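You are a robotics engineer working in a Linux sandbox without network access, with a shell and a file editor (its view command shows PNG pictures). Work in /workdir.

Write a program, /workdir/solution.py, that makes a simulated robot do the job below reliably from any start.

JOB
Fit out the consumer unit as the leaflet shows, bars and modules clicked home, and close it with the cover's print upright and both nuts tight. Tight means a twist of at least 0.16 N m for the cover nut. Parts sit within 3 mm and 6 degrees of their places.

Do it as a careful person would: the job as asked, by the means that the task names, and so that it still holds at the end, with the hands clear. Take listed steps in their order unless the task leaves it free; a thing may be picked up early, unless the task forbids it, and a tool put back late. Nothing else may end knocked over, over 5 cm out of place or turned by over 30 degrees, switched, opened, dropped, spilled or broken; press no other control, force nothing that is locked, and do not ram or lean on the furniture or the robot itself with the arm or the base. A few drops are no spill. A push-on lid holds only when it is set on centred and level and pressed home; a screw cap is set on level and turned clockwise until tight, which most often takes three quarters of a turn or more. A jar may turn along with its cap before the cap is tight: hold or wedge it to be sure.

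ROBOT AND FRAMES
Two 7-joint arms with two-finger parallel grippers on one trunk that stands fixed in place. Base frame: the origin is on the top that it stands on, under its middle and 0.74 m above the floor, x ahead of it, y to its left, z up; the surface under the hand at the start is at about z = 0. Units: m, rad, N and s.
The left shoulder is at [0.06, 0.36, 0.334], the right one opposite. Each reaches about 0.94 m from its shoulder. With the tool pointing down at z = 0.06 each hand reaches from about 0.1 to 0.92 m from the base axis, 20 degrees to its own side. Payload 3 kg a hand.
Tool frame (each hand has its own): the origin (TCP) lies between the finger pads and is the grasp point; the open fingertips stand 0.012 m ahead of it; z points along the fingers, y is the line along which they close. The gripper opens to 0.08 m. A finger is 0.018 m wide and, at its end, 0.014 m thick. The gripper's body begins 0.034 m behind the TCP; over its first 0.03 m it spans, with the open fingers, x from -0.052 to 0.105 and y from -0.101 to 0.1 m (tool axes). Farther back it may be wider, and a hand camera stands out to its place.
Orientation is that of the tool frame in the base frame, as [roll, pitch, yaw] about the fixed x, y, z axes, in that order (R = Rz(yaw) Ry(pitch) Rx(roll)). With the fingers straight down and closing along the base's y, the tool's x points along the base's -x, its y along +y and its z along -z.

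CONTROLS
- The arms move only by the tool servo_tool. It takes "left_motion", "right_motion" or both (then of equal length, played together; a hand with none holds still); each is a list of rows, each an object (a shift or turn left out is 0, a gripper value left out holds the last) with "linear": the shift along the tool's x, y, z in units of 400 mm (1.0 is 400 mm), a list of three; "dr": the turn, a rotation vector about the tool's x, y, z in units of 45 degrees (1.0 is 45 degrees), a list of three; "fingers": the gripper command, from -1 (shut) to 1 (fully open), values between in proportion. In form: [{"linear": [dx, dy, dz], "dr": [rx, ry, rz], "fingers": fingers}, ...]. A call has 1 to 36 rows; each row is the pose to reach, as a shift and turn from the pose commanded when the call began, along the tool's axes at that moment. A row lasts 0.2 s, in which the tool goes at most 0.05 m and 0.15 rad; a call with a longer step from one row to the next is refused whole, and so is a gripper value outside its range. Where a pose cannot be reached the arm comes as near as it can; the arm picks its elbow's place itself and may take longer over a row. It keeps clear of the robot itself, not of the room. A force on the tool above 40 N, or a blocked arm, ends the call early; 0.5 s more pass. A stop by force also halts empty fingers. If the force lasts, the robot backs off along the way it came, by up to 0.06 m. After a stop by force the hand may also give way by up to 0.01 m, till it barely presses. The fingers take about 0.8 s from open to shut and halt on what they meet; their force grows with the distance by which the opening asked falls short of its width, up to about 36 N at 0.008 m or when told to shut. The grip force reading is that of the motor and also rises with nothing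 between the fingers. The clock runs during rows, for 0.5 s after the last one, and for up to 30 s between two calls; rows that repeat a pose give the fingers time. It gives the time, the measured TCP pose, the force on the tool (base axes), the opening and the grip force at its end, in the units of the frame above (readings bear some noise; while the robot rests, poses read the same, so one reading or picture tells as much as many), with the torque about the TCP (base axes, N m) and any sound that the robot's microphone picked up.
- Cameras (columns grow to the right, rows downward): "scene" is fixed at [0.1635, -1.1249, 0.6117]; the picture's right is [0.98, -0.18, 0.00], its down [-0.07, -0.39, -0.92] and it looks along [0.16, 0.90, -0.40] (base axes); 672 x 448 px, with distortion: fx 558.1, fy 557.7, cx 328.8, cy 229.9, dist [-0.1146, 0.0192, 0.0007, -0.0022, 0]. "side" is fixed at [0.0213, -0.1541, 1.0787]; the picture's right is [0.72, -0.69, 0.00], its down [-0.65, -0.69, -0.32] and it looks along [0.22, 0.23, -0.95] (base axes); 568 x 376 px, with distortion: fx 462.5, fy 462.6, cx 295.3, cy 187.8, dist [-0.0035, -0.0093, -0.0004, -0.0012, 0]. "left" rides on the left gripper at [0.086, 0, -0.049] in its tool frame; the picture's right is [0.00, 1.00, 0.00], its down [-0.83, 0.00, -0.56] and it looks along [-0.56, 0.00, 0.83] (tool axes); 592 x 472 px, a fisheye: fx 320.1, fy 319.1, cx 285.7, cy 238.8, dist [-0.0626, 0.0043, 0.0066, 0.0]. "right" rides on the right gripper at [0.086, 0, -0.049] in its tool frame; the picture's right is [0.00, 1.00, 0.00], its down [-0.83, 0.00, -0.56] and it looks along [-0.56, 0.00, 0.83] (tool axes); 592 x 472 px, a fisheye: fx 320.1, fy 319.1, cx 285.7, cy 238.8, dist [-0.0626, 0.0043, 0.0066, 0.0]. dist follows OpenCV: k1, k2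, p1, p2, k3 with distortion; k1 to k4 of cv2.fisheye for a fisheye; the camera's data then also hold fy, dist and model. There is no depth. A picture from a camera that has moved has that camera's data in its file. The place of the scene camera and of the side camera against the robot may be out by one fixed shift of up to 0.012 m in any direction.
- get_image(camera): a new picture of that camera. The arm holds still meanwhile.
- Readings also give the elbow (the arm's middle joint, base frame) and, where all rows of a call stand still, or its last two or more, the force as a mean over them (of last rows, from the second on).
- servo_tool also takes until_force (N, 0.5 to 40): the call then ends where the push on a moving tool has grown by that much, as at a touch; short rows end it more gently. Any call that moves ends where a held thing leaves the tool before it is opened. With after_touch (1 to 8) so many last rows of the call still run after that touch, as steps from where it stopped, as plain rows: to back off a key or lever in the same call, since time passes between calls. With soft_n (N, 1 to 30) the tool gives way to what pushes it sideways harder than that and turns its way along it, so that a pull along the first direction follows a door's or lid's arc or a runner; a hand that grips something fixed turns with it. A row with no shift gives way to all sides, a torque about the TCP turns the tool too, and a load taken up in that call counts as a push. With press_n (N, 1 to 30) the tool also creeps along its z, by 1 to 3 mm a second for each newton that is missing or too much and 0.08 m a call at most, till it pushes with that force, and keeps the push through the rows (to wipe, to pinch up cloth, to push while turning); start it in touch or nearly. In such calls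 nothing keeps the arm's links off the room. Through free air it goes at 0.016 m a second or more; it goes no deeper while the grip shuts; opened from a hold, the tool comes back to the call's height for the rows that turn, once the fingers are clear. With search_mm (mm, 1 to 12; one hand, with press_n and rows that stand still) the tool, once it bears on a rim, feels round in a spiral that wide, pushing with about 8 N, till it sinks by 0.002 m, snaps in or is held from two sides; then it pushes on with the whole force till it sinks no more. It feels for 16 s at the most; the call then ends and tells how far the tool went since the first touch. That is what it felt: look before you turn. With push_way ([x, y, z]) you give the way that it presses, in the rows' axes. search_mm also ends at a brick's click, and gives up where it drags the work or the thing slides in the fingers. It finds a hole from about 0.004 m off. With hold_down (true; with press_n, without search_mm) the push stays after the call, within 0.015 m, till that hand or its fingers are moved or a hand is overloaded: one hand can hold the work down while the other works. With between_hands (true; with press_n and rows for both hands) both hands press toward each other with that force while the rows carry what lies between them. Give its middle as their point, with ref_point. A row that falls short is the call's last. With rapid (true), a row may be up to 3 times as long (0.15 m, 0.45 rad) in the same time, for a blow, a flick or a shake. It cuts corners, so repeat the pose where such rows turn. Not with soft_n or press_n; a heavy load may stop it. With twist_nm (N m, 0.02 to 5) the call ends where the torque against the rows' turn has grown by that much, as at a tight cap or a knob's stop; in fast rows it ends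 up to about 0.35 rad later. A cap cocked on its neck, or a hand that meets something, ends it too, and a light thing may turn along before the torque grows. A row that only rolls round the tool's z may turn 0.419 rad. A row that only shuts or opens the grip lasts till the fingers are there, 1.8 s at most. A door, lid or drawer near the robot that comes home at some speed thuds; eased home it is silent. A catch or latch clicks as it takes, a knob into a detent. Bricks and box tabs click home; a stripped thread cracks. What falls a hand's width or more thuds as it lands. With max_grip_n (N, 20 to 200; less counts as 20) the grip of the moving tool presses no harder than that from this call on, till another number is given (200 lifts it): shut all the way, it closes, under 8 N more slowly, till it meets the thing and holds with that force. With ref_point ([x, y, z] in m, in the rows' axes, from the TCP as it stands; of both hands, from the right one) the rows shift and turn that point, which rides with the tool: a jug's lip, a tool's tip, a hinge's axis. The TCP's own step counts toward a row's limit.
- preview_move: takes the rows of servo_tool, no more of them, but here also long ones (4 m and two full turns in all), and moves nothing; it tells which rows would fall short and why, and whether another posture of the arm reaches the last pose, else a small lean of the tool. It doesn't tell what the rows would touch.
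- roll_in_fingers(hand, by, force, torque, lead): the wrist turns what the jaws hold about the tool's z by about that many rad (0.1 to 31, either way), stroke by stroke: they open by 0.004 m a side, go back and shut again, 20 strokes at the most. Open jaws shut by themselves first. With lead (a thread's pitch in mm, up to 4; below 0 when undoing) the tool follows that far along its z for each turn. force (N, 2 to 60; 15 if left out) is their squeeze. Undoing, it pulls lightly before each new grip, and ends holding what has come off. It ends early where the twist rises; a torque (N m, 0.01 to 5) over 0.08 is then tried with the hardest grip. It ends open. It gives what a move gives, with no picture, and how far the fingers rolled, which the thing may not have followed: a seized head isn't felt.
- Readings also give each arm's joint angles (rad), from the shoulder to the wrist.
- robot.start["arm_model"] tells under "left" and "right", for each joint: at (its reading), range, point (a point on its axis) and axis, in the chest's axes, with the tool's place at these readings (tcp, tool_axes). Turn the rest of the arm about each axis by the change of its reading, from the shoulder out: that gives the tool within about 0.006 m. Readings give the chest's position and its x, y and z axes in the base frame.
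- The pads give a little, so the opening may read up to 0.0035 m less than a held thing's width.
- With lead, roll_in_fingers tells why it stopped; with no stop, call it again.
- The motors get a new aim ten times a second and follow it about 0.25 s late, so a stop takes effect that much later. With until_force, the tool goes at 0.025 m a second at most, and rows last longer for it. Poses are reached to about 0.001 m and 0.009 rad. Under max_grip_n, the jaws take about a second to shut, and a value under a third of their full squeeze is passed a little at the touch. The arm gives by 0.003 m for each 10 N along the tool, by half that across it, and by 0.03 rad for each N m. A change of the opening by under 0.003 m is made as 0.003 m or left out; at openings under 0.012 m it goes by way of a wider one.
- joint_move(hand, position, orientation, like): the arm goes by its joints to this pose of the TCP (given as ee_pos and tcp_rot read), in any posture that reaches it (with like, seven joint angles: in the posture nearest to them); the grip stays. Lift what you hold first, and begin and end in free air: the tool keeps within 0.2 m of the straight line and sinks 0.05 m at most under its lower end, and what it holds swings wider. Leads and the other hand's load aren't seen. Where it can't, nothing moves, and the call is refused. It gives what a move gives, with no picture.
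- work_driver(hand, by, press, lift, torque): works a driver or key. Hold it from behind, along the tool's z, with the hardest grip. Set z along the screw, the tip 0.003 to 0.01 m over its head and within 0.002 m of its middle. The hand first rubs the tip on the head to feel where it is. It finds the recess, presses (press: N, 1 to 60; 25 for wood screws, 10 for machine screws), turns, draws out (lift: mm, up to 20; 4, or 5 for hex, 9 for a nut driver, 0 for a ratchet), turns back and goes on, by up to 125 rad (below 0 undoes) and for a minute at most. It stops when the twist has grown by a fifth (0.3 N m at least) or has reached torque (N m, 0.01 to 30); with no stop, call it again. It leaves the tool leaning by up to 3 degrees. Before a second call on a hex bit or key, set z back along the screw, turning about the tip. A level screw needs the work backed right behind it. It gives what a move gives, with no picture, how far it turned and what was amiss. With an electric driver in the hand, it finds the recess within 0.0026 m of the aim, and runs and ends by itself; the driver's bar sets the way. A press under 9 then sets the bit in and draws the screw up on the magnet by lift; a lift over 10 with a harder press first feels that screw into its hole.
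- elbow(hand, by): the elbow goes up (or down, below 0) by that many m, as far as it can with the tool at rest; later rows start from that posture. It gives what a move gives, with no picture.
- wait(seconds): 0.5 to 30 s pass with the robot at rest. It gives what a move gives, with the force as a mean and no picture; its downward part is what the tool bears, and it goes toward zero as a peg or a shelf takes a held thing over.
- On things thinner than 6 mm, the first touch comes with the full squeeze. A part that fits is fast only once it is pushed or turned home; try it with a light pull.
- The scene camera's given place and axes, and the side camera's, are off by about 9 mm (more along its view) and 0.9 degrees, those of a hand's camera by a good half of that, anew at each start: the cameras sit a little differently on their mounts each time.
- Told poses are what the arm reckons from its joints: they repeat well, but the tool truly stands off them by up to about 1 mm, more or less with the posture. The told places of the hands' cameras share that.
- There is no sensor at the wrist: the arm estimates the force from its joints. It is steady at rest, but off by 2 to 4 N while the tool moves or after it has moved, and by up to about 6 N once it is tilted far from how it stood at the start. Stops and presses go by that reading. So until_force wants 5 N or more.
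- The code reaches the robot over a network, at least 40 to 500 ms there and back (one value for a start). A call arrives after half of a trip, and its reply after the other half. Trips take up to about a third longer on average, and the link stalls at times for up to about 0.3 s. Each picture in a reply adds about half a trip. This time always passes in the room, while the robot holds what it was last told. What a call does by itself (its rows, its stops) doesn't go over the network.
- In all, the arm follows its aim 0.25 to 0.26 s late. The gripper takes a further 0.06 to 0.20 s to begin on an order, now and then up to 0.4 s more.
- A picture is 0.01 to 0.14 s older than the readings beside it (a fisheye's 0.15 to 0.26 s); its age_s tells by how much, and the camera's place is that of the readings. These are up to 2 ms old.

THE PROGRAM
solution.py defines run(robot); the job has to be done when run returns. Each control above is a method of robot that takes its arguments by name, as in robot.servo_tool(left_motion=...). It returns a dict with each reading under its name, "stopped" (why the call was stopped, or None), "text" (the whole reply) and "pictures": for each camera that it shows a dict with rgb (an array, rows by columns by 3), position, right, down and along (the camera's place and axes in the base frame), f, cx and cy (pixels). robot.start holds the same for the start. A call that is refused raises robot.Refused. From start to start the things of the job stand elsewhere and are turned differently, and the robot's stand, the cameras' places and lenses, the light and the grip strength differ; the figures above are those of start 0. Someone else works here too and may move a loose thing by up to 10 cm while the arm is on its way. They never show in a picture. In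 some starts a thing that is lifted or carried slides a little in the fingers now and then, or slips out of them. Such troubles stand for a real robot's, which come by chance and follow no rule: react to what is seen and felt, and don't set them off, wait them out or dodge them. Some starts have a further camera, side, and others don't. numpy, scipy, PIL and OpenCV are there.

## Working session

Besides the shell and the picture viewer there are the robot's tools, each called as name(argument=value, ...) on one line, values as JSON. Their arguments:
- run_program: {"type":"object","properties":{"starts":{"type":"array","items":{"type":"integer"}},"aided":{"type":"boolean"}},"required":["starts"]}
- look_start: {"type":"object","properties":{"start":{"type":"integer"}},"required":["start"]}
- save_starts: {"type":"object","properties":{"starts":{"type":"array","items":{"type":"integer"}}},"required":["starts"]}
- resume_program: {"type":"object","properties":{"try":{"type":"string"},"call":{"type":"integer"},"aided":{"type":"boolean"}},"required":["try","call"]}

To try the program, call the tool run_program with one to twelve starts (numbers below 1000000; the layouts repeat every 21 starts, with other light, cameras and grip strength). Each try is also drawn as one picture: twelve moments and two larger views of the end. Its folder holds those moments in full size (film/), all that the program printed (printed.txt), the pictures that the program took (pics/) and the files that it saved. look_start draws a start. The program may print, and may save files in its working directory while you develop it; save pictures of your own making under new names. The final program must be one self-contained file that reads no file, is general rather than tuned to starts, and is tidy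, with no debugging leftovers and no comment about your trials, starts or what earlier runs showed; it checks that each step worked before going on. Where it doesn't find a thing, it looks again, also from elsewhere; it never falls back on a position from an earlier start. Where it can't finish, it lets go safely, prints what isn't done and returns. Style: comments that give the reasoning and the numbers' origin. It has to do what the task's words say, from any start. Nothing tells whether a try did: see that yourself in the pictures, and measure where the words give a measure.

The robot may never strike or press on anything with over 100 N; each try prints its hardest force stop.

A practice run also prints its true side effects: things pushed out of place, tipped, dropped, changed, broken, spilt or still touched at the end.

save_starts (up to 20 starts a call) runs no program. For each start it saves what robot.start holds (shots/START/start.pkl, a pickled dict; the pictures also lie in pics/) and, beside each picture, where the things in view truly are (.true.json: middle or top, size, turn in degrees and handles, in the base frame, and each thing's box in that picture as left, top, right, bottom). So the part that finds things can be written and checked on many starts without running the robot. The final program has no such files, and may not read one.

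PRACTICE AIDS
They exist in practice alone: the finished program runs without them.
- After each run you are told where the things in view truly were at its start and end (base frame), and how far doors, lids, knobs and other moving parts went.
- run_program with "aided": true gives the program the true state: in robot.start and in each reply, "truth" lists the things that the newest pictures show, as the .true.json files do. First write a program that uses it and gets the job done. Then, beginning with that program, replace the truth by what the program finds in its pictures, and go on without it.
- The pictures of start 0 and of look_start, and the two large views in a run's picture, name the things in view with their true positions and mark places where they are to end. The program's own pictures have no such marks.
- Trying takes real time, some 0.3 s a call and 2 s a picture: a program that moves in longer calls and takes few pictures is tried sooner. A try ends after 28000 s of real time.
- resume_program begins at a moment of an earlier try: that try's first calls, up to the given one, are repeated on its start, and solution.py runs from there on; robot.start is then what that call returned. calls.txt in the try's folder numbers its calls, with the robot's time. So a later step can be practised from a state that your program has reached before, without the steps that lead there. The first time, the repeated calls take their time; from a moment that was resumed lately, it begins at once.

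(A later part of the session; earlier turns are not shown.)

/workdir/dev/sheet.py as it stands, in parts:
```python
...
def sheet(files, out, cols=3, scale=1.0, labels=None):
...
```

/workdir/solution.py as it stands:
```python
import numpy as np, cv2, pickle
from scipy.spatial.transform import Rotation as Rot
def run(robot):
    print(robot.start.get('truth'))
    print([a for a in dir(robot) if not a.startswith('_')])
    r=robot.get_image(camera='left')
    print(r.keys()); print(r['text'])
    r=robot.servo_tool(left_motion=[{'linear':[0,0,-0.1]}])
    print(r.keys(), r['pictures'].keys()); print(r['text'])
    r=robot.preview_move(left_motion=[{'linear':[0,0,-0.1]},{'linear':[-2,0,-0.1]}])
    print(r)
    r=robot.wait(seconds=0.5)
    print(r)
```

```bash
cd /workdir; ls runs/003_start0 runs/003_start0/*/; cat runs/003_start0/calls.txt; cut -c1-1500 runs/003_start0/printed.txt | tail -n +2
```

```text
runs/003_start0:
calls.txt
film
film.png
pics
printed.txt
solution.py

runs/003_start0/film/:
00_0s.png
01_0s.png
02_0s.png
03_0s.png
04_0s.png
05_0s.png
06_3s.png
07_3s.png
08_3s.png
09_3s.png
10_3s.png
11_3s.png

runs/003_start0/pics/:
000_left.json
000_left.png
000_right.json
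000_right.png
000_scene.json
000_scene.png
000_side.json
000_side.png
001_left.json
001_left.png
1 0.2 s get_image
2 1.4 s servo_tool
3 1.8 s preview_move
4 3.1 s wait
['Refused', 'start']
dict_keys(['stopped', 'text', 'taken', 'truth', 'pictures'])
taken
dict_keys(['stopped', 'text', 'clock', 'left_ee_pos', 'left_tcp_rot', 'left_ft_force', 'left_ft_torque', 'left_gripper_width', 'left_grip_force', 'left_joint angles', 'left_elbow', 'right_ee_pos', 'right_tcp_rot', 'right_ft_force', 'right_ft_torque', 'right_gripper_width', 'right_grip_force', 'right_joint angles', 'right_elbow', "left joints allow a turn about the tool's z of", 'chest position', 'chest axes', 'truth', 'pictures']) dict_keys([])
clock: 1.4
left_ee_pos: [0.631, 0.0929, 0.3375]
left_tcp_rot: [3.141, 0.0, -3.139]
left_ft_force: [0.8, 0.0, -1.3]
left_ft_torque: [-0.11, 0.05, -0.07]
left_gripper_width: 0.08
left_grip_force: 0.1
left_joint angles: [0.358, 0.246, 0.089, 1.731, -0.024, 1.166, 0.454]
left_elbow: [0.2039, 0.2981, 0.62]
right_ee_pos: [0.4139, -0.3771, 0.356]
right_tcp_rot: [-3.14, -0.001, 3.138]
right_ft_force: [0.2, 0.1, -0.2]
right_ft_torque: [-0.03, 0.04, -0.04]
right_gripper_width: 0.08
right_grip_force: 0.1
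right_joint angles: [-0.051, -0.628, 0.002, 2.602, 0.0, 1.169, -0.045]
right_elbow: [-0.059, -0.3539, 0.638]
left joints allow a turn about the tool's z of: [4.189, -1.571]
chest position: [0.0001, 0.0, 0.334]
chest axes: [[1.0, 0.0, 0.0], [0.0, 1.0, 0.0], [0.0, 0.0, 1.0]]
{'stopped': None, 'text': 'left hand would fall short: row 2 (row 2: the arm is stretched; short by 0.657 m and 0.0 rad; no clear posture reaches the last pose from here)', 'left hand would fall short': 'row 2 (row 2: the arm is stretched; short by 0.657 m and 0.0 rad; no clear posture reaches the last pose from here)', 'truth': [{'name': 'cable inlet', 'centre': [0.166, 0.137, 0.012], 'size': [0.031, 0.014, 0.024], 'yaw': -92.0, 'tilt': 0, 'foot_top_z': [0.0, 0.024]}, {'name': 'cable inlet', 'centre': [0.208, 0.014, 0.012], 'size': [0.031, 0.014, 0.024], 'yaw': -101.0, 'tilt': 0, 'foot_top_z': [0.0, 0.024]}, {'name': 'comb busbar', 'centre': [0.485, -0.17, 0.015], 'size': [0.124, 0.008, 0.021], 'yaw': -90.0, 'tilt': 0, 'foot_top_z': [0.005, 0.026]}, {'name': 'consumer unit cover', 'centre': [0.396, 0.43, 0.028], 'size': [0.29, 0.18, 0.056], 'yaw': -83.0, 'tilt': 0, 'foot_top_z': [0.0, 0.056]}, {'name': 'neutral bar', 'centre': [0.164, 0.264, 0.011], 'size': [0.086, 0.014, 0.022], 'yaw': -122.0, 'tilt': 0, 'foot_top_z': [0.0, 0.022]}, {'name': 'earth bar', 'centre': [0.252, 0.406, 0.011], 'size': [0.086, 0.014, 0.022], 'yaw': -110.0, 'tilt': 0, 'foot_top_z': [0.0, 0.022]}, {'name': 'red main switch', 'centre': [0.376, -0.231, 0.037], 'size': [0.036, 0.082, 0.073], 'yaw': -92.0, 'tilt': 0, 'foot_top_z': [0.0, 0.073]}, {'name': 'yellow trip switch', 'centre': [0.394, -0.103, 0.037], 'size': [0.036, 0.082, 0.073], 'yaw': -107.0, 'tilt': 0, 'foot_top_z': [0.0, 0.073]}, {'name': '
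{'stopped': None, 'text': 'clock: 3.1\nleft_ee_pos: [0.631, 0.0928, 0.3373]\nleft_tcp_rot: [3.14, 0.0, -3.139]\nleft_ft_force: [0.7, -0.2, -1.0]\nleft_mean force: [0.81, -0.01, -1.07]\nleft_ft_torque: [-0.11, 0.04, -0.07]\nleft_gripper_width: 0.08\nleft_grip_force: 0.0\nleft_joint angles: [0.358, 0.248, 0.089, 1.73, -0.024, 1.166, 0.454]\nleft_elbow: [0.2051, 0.2981, 0.6199]\nright_ee_pos: [0.4139, -0.3771, 0.356]\nright_tcp_rot: [-3.14, -0.001, 3.138]\nright_ft_force: [0.1, 0.1, -0.2]\nright_mean force: [0.13, -0.01, -0.16]\nright_ft_torque: [-0.01, 0.03, -0.01]\nright_gripper_width: 0.08\nright_grip_force: 0.0\nright_joint angles: [-0.051, -0.628, 0.002, 2.602, 0.0, 1.169, -0.045]\nright_elbow: [-0.059, -0.3539, 0.638]\nchest position: [0.0001, 0.0, 0.334]\nchest axes: [[1.0, 0.0, 0.0], [0.0, 1.0, 0.0], [0.0, 0.0, 1.0]]', 'clock': 3.1, 'left_ee_pos': [0.631, 0.0928, 0.3373], 'left_tcp_rot': [3.14, 0.0, -3.139], 'left_ft_force': [0.7, -0.2, -1.0], 'left_mean force': [0.81, -0.01, -1.07], 'left_ft_torque': [-0.11, 0.04, -0.07], 'left_gripper_width': 0.08, 'left_grip_force': 0.0, 'left_joint angles': [0.358, 0.248, 0.089, 1.73, -0.024, 1.166, 0.454], 'left_elbow': [0.2051, 0.2981, 0.6199], 'right_ee_pos': [0.4139, -0.3771, 0.356], 'right_tcp_rot': [-3.14, -0.001, 3.138], 'right_ft_force': [0.1, 0.1, -0.2], 'right_mean force': [0.13, -0.01, -0.16], 'right_ft_torque': [-0.01, 0.03, -0.01], 'right_gripper_width': 0.08, 'right_grip_force': 0.0, 'right_joint angles': [-0.051, -0.62
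```

View /workdir/runs/003_start0/film.png

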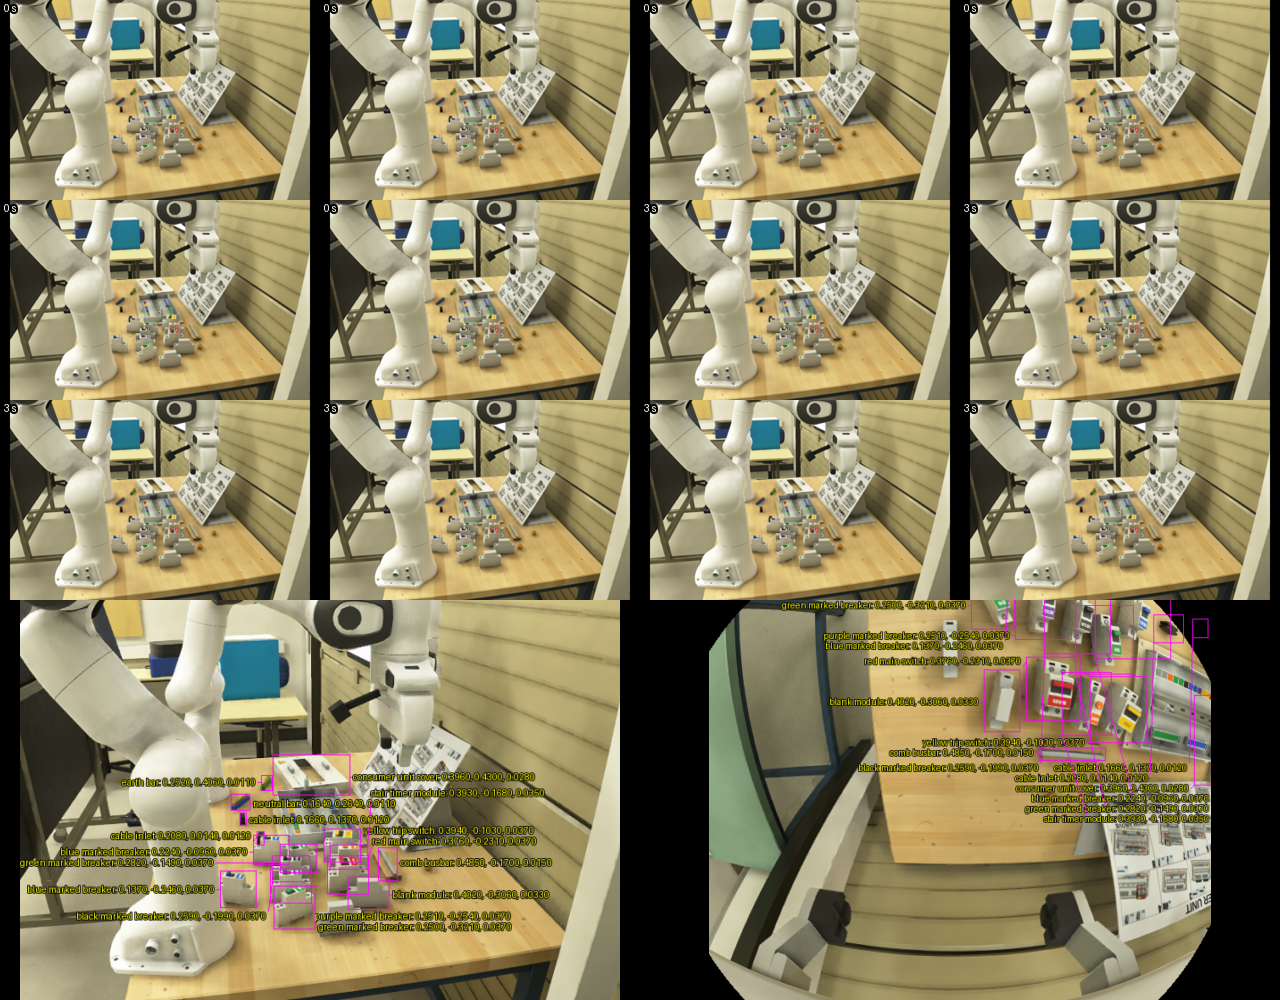

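```bash
cd /workdir; cat > dev/lib0.py <<'E'
import numpy as np, cv2, pickle, time
from scipy.spatial.transform import Rotation as Rot, Slerp
np.set_printoptions(precision=4, suppress=True, linewidth=200)
def Rz(a): return Rot.from_rotvec([0,0,a]).as_matrix()
def Ry(a): return Rot.from_rotvec([0,a,0]).as_matrix()
def Rx(a): return Rot.from_rotvec([a,0,0]).as_matrix()
DOWN=np.diag([-1.,1,-1])
def down(yaw=0,pitch=0): return Rz(yaw)@Ry(pitch)@DOWN
class Bot:
    def __init__(s,robot):
        s.r=robot; s.last=robot.start; s.n=0
    def pose(s,h):
        return np.array(s.last[h+'_ee_pos']), Rot.from_euler('xyz',s.last[h+'_tcp_rot']).as_matrix()
    def force(s,h): return np.array(s.last[h+'_ft_force'])
    def call(s,name,**k):
        r=getattr(s.r,name)(**k)
        if 'clock' in r: s.last=r
        extra={a:b for a,b in r.items() if not a.startswith(('left_','right_','chest','left j','right j')) and a not in('text','truth','pictures','clock','taken') and b is not None}
        if extra: print('   ',name,extra)
        return r
    def rows(s,h,p,R=None,step=0.04,turn=0.13,fingers=None):
        p0,R0=s.pose(h)
        if R is None: R=R0
        d=R0.T@(np.array(p)-p0); w=Rot.from_matrix(R0.T@R).as_rotvec()
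        n=max(1,int(np.ceil(np.linalg.norm(d)/step)),int(np.ceil(np.linalg.norm(w)/turn)))
        out=[]
        for i in range(1,n+1):
            row={'linear':list(d*i/n/0.4),'dr':list(w*i/n/(np.pi/4))}
            if fingers is not None: row['fingers']=fingers
            out.append(row)
        return out
    def go(s,h,p,R=None,step=0.04,turn=0.13,fingers=None,**k):
        while True:
            rows=s.rows(h,p,R,step,turn,fingers)
            r=s.call('servo_tool',**{h+'_motion':rows[:36]},**k)
            if len(rows)<=36 or r['stopped']: return r
    def grip(s,h,w,**k):
        return s.call('servo_tool',**{h+'_motion':[{'fingers':float(np.clip(w/0.04-1,-1,1))}]},**k)
    def show(s,h,tag=''):
        p,R=s.pose(h); L=s.last
        print(tag,h,'t',L['clock'],'p',p,'rot',np.array(L[h+'_tcp_rot']),'F',L[h+'_ft_force'],'T',L[h+'_ft_torque'],'w',L[h+'_gripper_width'],'g',L[h+'_grip_force'],'q',L[h+'_joint angles'])
    def pic(s,h,tag=None):
        r=s.r.get_image(camera=h); c=dict(r['pictures'][h])
        if h in('left','right'):
            c['tcp'],c['R']=s.pose(h)
        c['truth']=r.get('truth')
        if tag: pickle.dump(c,open(f'{tag}.pkl','wb'))
        return c
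CAM=np.array([0.086,0,-0.049]); ALONG=np.array([-0.56,0,0.83])
def look_pose(target,dist,R):
    cam=np.array(target)-R@ALONG*dist
    return cam-R@CAM
E
cat > dev/e1.py <<'E'
def run(robot):
    b=Bot(robot); h='left'
    b.go(h,[0.45,0.1,0.36],down())
    b.pic(h,'a0')
    R=down(0,-0.3)
    k=0
    for x,z in((0.655,0.19),(0.595,0.12),(0.535,0.05)):
        for y in (0.22,0.09,-0.04):
            b.go(h,look_pose([x,y,z],0.17,R),R); b.call('wait',seconds=0.5); b.show(h)
            b.pic(h,f'l{k}'); k+=1
    R=down(0,0.594)
    for y in (0.2,0.09,0.0):
        b.go(h,look_pose([0.38,y,0.02],0.22,R),R); b.call('wait',seconds=0.5); b.show(h)
        b.pic(h,f'u{k}'); k+=1
E
cat dev/lib0.py dev/e1.py > solution.py
```

```text
(no output)
```

run_program(starts=[0], aided=true)

```text
start 0: the program ran to its end; ended at 46 s after 38 calls; force stops 0; side effects: none; picture: runs/004_start0/film.png
truly, at the start (base frame, m): cable inlet middle [0.166, 0.137, 0.012], turned -92.0 degrees; cable inlet middle [0.208, 0.014, 0.012], turned -101.0 degrees; comb busbar middle [0.485, -0.17, 0.015], turned -90.0 degrees; consumer unit cover middle [0.396, 0.43, 0.028], turned -83.0 degrees; neutral bar middle [0.164, 0.264, 0.011], turned -122.0 degrees; earth bar middle [0.252, 0.406, 0.011], turned -110.0 degrees; red main switch middle [0.376, -0.231, 0.037], turned -92.0 degrees; yellow trip switch middle [0.394, -0.103, 0.037], turned -107.0 degrees; purple marked breaker middle [0.251, -0.254, 0.037], turned -94.0 degrees; blue marked breaker middle [0.224, -0.096, 0.037], turned -100.0 degrees; blue marked breaker middle [0.137, -0.246, 0.037], turned -113.0 degrees; black marked breaker middle [0.259, -0.199, 0.037], turned -97.0 degrees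; green marked breaker middle [0.25, -0.321, 0.037], turned -65.0 degrees; green marked breaker middle [0.282, -0.149, 0.037], turned -80.0 degrees; stair timer module middle [0.393, -0.168, 0.035], turned -98.0 degrees; blank module middle [0.402, -0.306, 0.033], turned -99.0 degrees
truly, at the end (base frame, m): cable inlet middle [0.166, 0.137, 0.012], turned -92.0 degrees; cable inlet middle [0.208, 0.014, 0.012], turned -101.0 degrees; comb busbar middle [0.485, -0.17, 0.015], turned -90.0 degrees; consumer unit cover middle [0.396, 0.43, 0.028], turned -83.0 degrees; neutral bar middle [0.164, 0.264, 0.011], turned -122.0 degrees; earth bar middle [0.252, 0.406, 0.011], turned -110.0 degrees; red main switch middle [0.376, -0.231, 0.037], turned -92.0 degrees; yellow trip switch middle [0.394, -0.103, 0.037], turned -107.0 degrees; purple marked breaker middle [0.251, -0.254, 0.037], turned -94.0 degrees; blue marked breaker middle [0.224, -0.096, 0.037], turned -100.0 degrees; blue marked breaker middle [0.137, -0.246, 0.037], turned -113.0 degrees; black marked breaker middle [0.259, -0.199, 0.037], turned -97.0 degrees; green marked breaker middle [0.25, -0.321, 0.037], turned -65.0 degrees; green marked breaker middle [0.282, -0.149, 0.037], turned -80.0 degrees; stair timer module middle [0.393, -0.168, 0.035], turned -98.0 degrees; blank module middle [0.402, -0.306, 0.033], turned -99.0 degrees
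 left t 5.7 p [0.6195 0.2195 0.275 ] rot [3.138 0.297 3.138] F [0.9, 0.5, 0.1] T [-0.18, 0.22, 0.15] w 0.08 g 0.1 q [0.246, 0.038, 0.009, 2.271, -0.147, 0.548, 0.365]
 left t 9.4 p [0.6191 0.0899 0.2751] rot [-3.135  0.304 -3.139] F [0.8, 0.7, 0.3] T [-0.28, 0.21, 0.17] w 0.08 g 0.0 q [0.375, 0.164, 0.094, 2.098, -0.251, 0.621, 0.653]
 left t 13.0 p [ 0.6184 -0.0402  0.2754] rot [3.142 0.298 3.141] F [2.1, 1.6, -0.5] T [-0.32, 0.25, 0.0] w 0.08 g 0.0 q [0.527, 0.365, 0.14, 1.796, -0.332, 0.771, 0.864]
 left t 17.0 p [0.5593 0.2205 0.206 ] rot [3.142 0.298 3.141] F [1.2, -0.4, -0.8] T [-0.08, 0.16, 0.18] w 0.08 g 0.0 q [0.257, 0.021, 0.009, 2.51, -0.239, 0.332, 0.482]
 left t 20.4 p [0.5591 0.0898 0.205 ] rot [3.141 0.298 3.141] F [2.9, 1.3, -1.0] T [-0.32, 0.31, 0.03] w 0.08 g 0.0 q [0.401, 0.152, 0.098, 2.318, -0.375, 0.436, 0.819]
 left t 23.8 p [ 0.5589 -0.0396  0.2047] rot [3.142 0.299 3.142] F [1.4, 0.8, -0.1] T [-0.24, 0.16, 0.13] w 0.08 g 0.2 q [0.559, 0.34, 0.143, 2.026, -0.435, 0.588, 1.03]
 left t 27.8 p [0.4988 0.2198 0.136 ] rot [3.136 0.302 3.14 ] F [1.9, -0.8, 0.2] T [0.02, 0.13, 0.07] w 0.08 g 0.1 q [0.302, 0.087, -0.072, 2.67, -0.63, 0.112, 0.846]
 left t 31.2 p [0.4988 0.0902 0.1353] rot [-3.138  0.3   -3.138] F [1.8, 1.7, -0.4] T [-0.31, 0.16, 0.03] w 0.08 g 0.0 q [0.489, 0.201, 0.021, 2.475, -0.639, 0.248, 1.115]
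 left t 34.7 p [ 0.4992 -0.0402  0.1354] rot [-3.138  0.302 -3.138] F [0.7, 0.9, -0.2] T [-0.29, 0.15, 0.0] w 0.08 g 0.2 q [0.644, 0.372, 0.094, 2.183, -0.592, 0.422, 1.253]
 left t 38.6 p [0.4246 0.1997 0.1523] rot [ 3.136 -0.592  3.14 ] F [1.8, -1.7, -1.7] T [0.07, 0.12, -0.22] w 0.08 g 0.0 q [0.094, 0.182, 0.243, 2.325, 0.152, 1.208, 0.248]
 left t 41.8 p [0.4245 0.0907 0.1518] rot [-3.14  -0.593 -3.138] F [0.4, 0.3, -1.9] T [-0.13, 0.11, -0.14] w 0.08 g 0.0 q [0.208, 0.3, 0.326, 2.173, 0.216, 1.208, 0.417]
 left t 45.8 p [0.4233 0.0007 0.1515] rot [-3.14  -0.593  3.138] F [0.9, -1.6, -2.0] T [0.14, 0.11, -0.27] w 0.08 g 0.1 q [0.311, 0.433, 0.374, 1.991, 0.223, 1.225, 0.559]
```

```bash
cd /workdir; ls runs/004_start0 runs/004_start0/pics | head -60; ls; cat > dev/cam.py <<'E'
import numpy as np, cv2, pickle
def project(c,P):
    P=np.asarray(P,float); d=P-c['position']
    x=d@c['right']; y=d@c['down']; z=d@c['along']
    r=np.hypot(x,y); th=np.arctan2(r,z); k=c['dist']; t2=th*th
    td=th*(1+t2*(k[0]+t2*(k[1]+t2*(k[2]+t2*k[3]))))
    s=td/np.maximum(r,1e-12)
    return np.stack([c['f']*x*s+c['cx'],c['fy']*y*s+c['cy']],-1)
def rays(c,uv):
    uv=np.asarray(uv,float); x=(uv[...,0]-c['cx'])/c['f']; y=(uv[...,1]-c['cy'])/c['fy']
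    td=np.hypot(x,y); th=td.copy(); k=c['dist']
    for _ in range(8):
        t2=th*th; th=th-(th*(1+t2*(k[0]+t2*(k[1]+t2*(k[2]+t2*k[3]))))-td)/(1+t2*(3*k[0]+t2*(5*k[1]+t2*(7*k[2]+9*t2*k[3]))))
    s=np.sin(th)/np.maximum(td,1e-12)
    return (x*s)[...,None]*c['right']+(y*s)[...,None]*c['down']+np.cos(th)[...,None]*c['along']
def onplane(c,uv,z):
    d=rays(c,uv); t=(z-c['position'][2])/d[...,2]
    return c['position']+d*t[...,None]
def rect(c,o,u,v,w,h,res):
    a,b=np.meshgrid((np.arange(w)-w/2+.5)*res,(np.arange(h)-h/2+.5)*res)
    P=np.array(o)+a[...,None]*np.array(u)+b[...,None]*np.array(v)
    uv=project(c,P).astype(np.float32)
    return cv2.remap(c['rgb'],uv[...,0],uv[...,1],cv2.INTER_CUBIC)
def load(f): return pickle.load(open(f,'rb'))
def save(f,rgb): cv2.imwrite(f,rgb[...,::-1])
E
python3 - <<'E'
import sys; sys.path.insert(0,'dev')
from cam import *; from sheet import sheet
import glob
fs=sorted(glob.glob('runs/004_start0/**/l?.pkl',recursive=True)); print(fs)
ims=[load(f)['rgb'][::-1,::-1,::-1] for f in fs]
sheet([np.ascontiguousarray(i) for i in ims],'view/a.png',3,1)
E
```

```text
runs/004_start0:
a0.pkl
calls.txt
film
film.png
l0.pkl
l1.pkl
l2.pkl
l3.pkl
l4.pkl
l5.pkl
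l6.pkl
l7.pkl
l8.pkl
pics
printed.txt
solution.py
u10.pkl
u11.pkl
u9.pkl

runs/004_start0/pics:
000_left.json
000_left.png
000_right.json
000_right.png
000_scene.json
000_scene.png
000_side.json
000_side.png
002_left.json
002_left.png
006_left.json
006_left.png
009_left.json
009_left.png
013_left.json
013_left.png
017_left.json
017_left.png
020_left.json
020_left.png
024_left.json
024_left.png
028_left.json
028_left.png
031_left.json
031_left.png
035_left.json
035_left.png
039_left.json
039_left.png
042_left.json
042_left.png
046_left.json
046_left.png
dev
pics
runs
shots
solution.py
start0
view
['runs/004_start0/l0.pkl', 'runs/004_start0/l1.pkl', 'runs/004_start0/l2.pkl', 'runs/004_start0/l3.pkl', 'runs/004_start0/l4.pkl', 'runs/004_start0/l5.pkl', 'runs/004_start0/l6.pkl', 'runs/004_start0/l7.pkl', 'runs/004_start0/l8.pkl']
```

View /workdir/view/a.png

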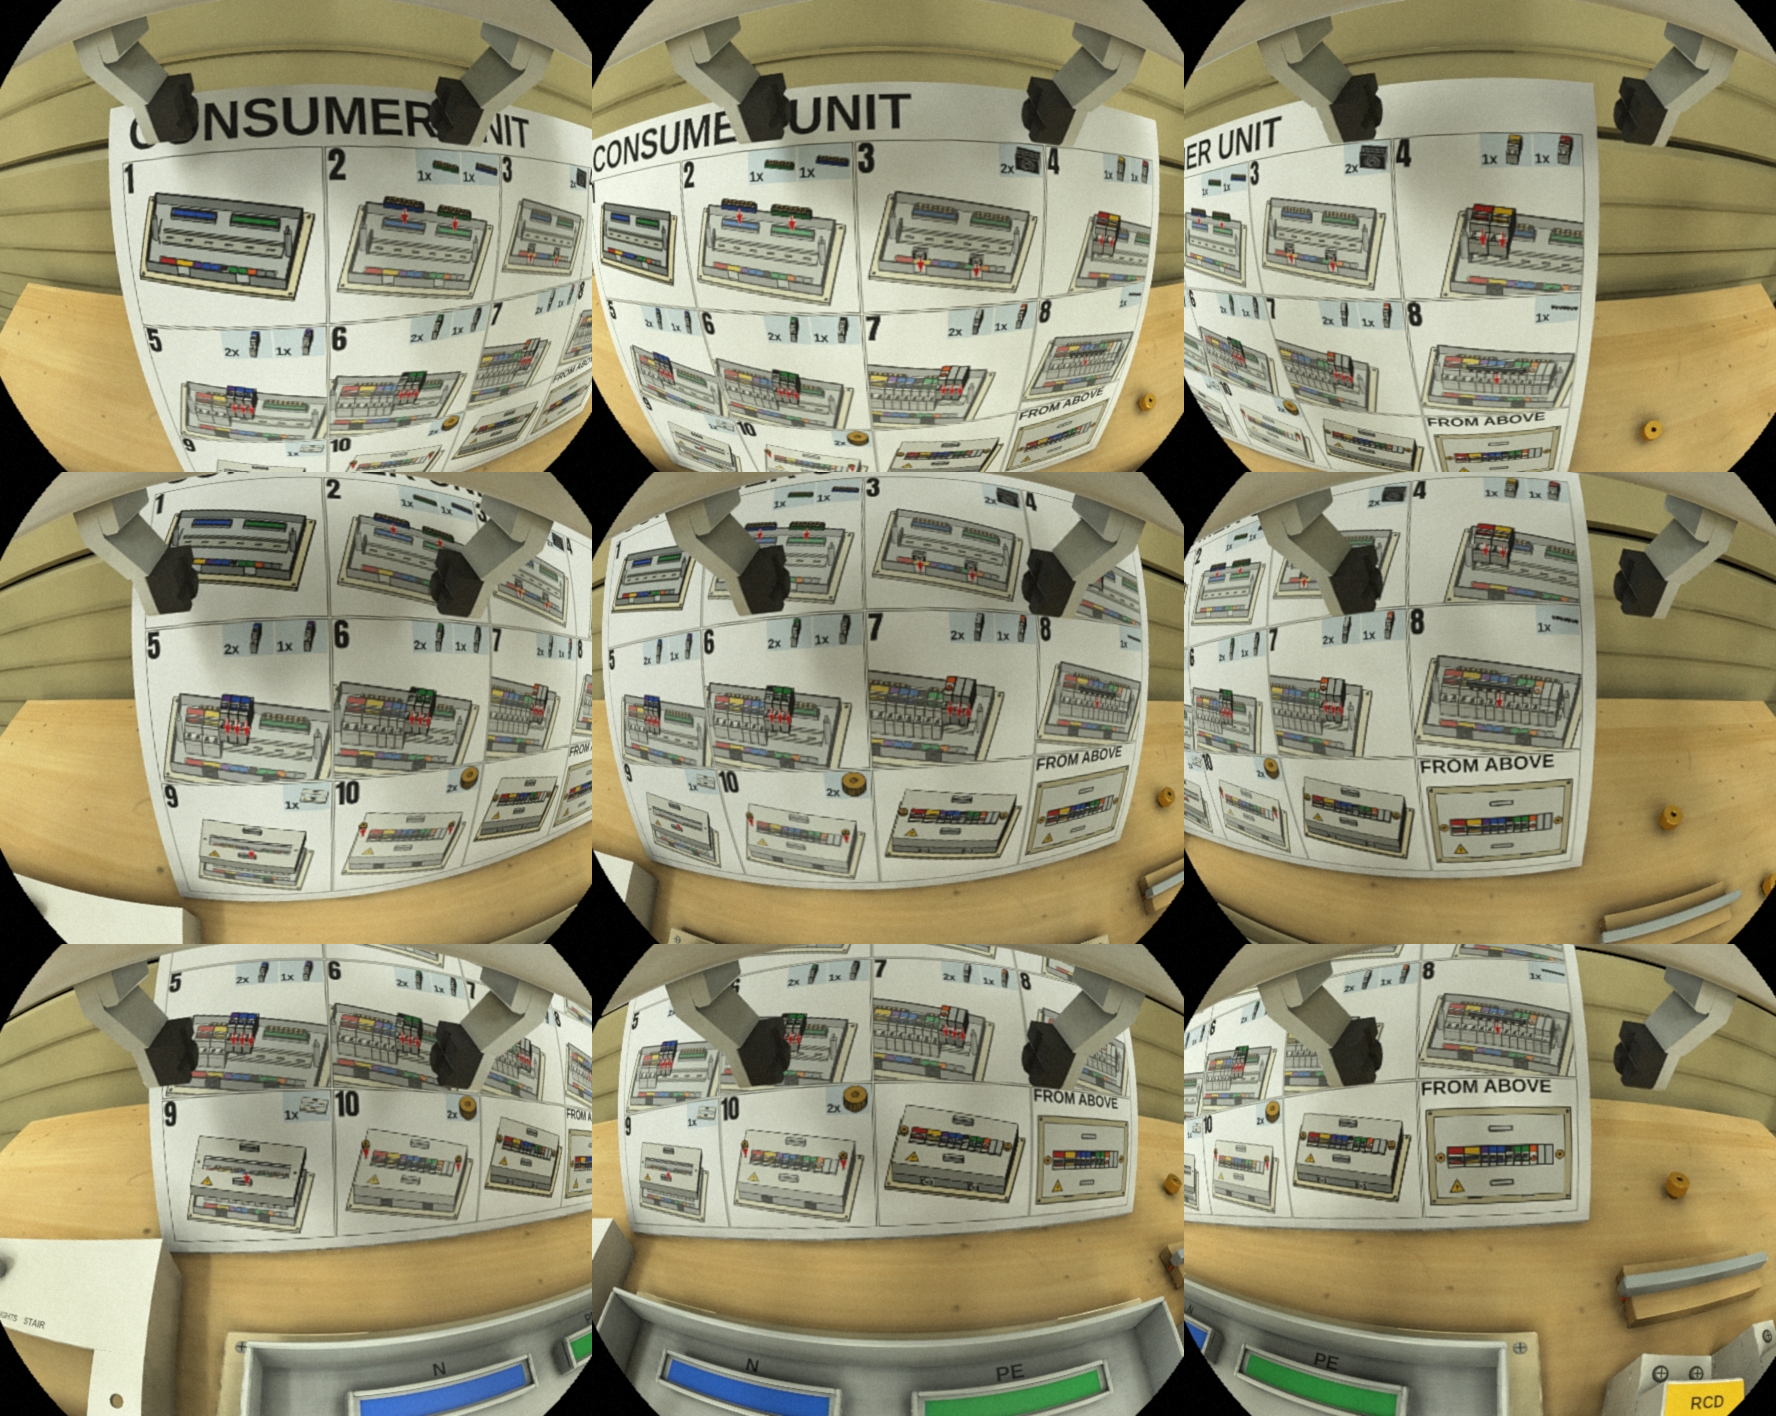

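```bash
cd /workdir; python3 - <<'E'
import sys; sys.path.insert(0,'dev')
from cam import *; from sheet import sheet
def crop(k,x0,y0,x1,y1,s=4):
    im=load(f'runs/004_start0/l{k}.pkl')['rgb'][::-1,::-1,::-1]
    return cv2.resize(np.ascontiguousarray(im[y0:y1,x0:x1]),None,fx=s,fy=s,interpolation=cv2.INTER_LANCZOS4)
sheet([crop(0,120,150,330,320),crop(1,260,140,470,310),crop(5,220,130,430,300),crop(8,220,120,430,290)],'view/a.png',2,1)
sheet([load(f'runs/004_start0/u{k}.pkl')['rgb'][::-1,::-1,::-1].copy() for k in (9,10,11)],'view/b.png',2,1.6)
E
```

```text
(no output)
```

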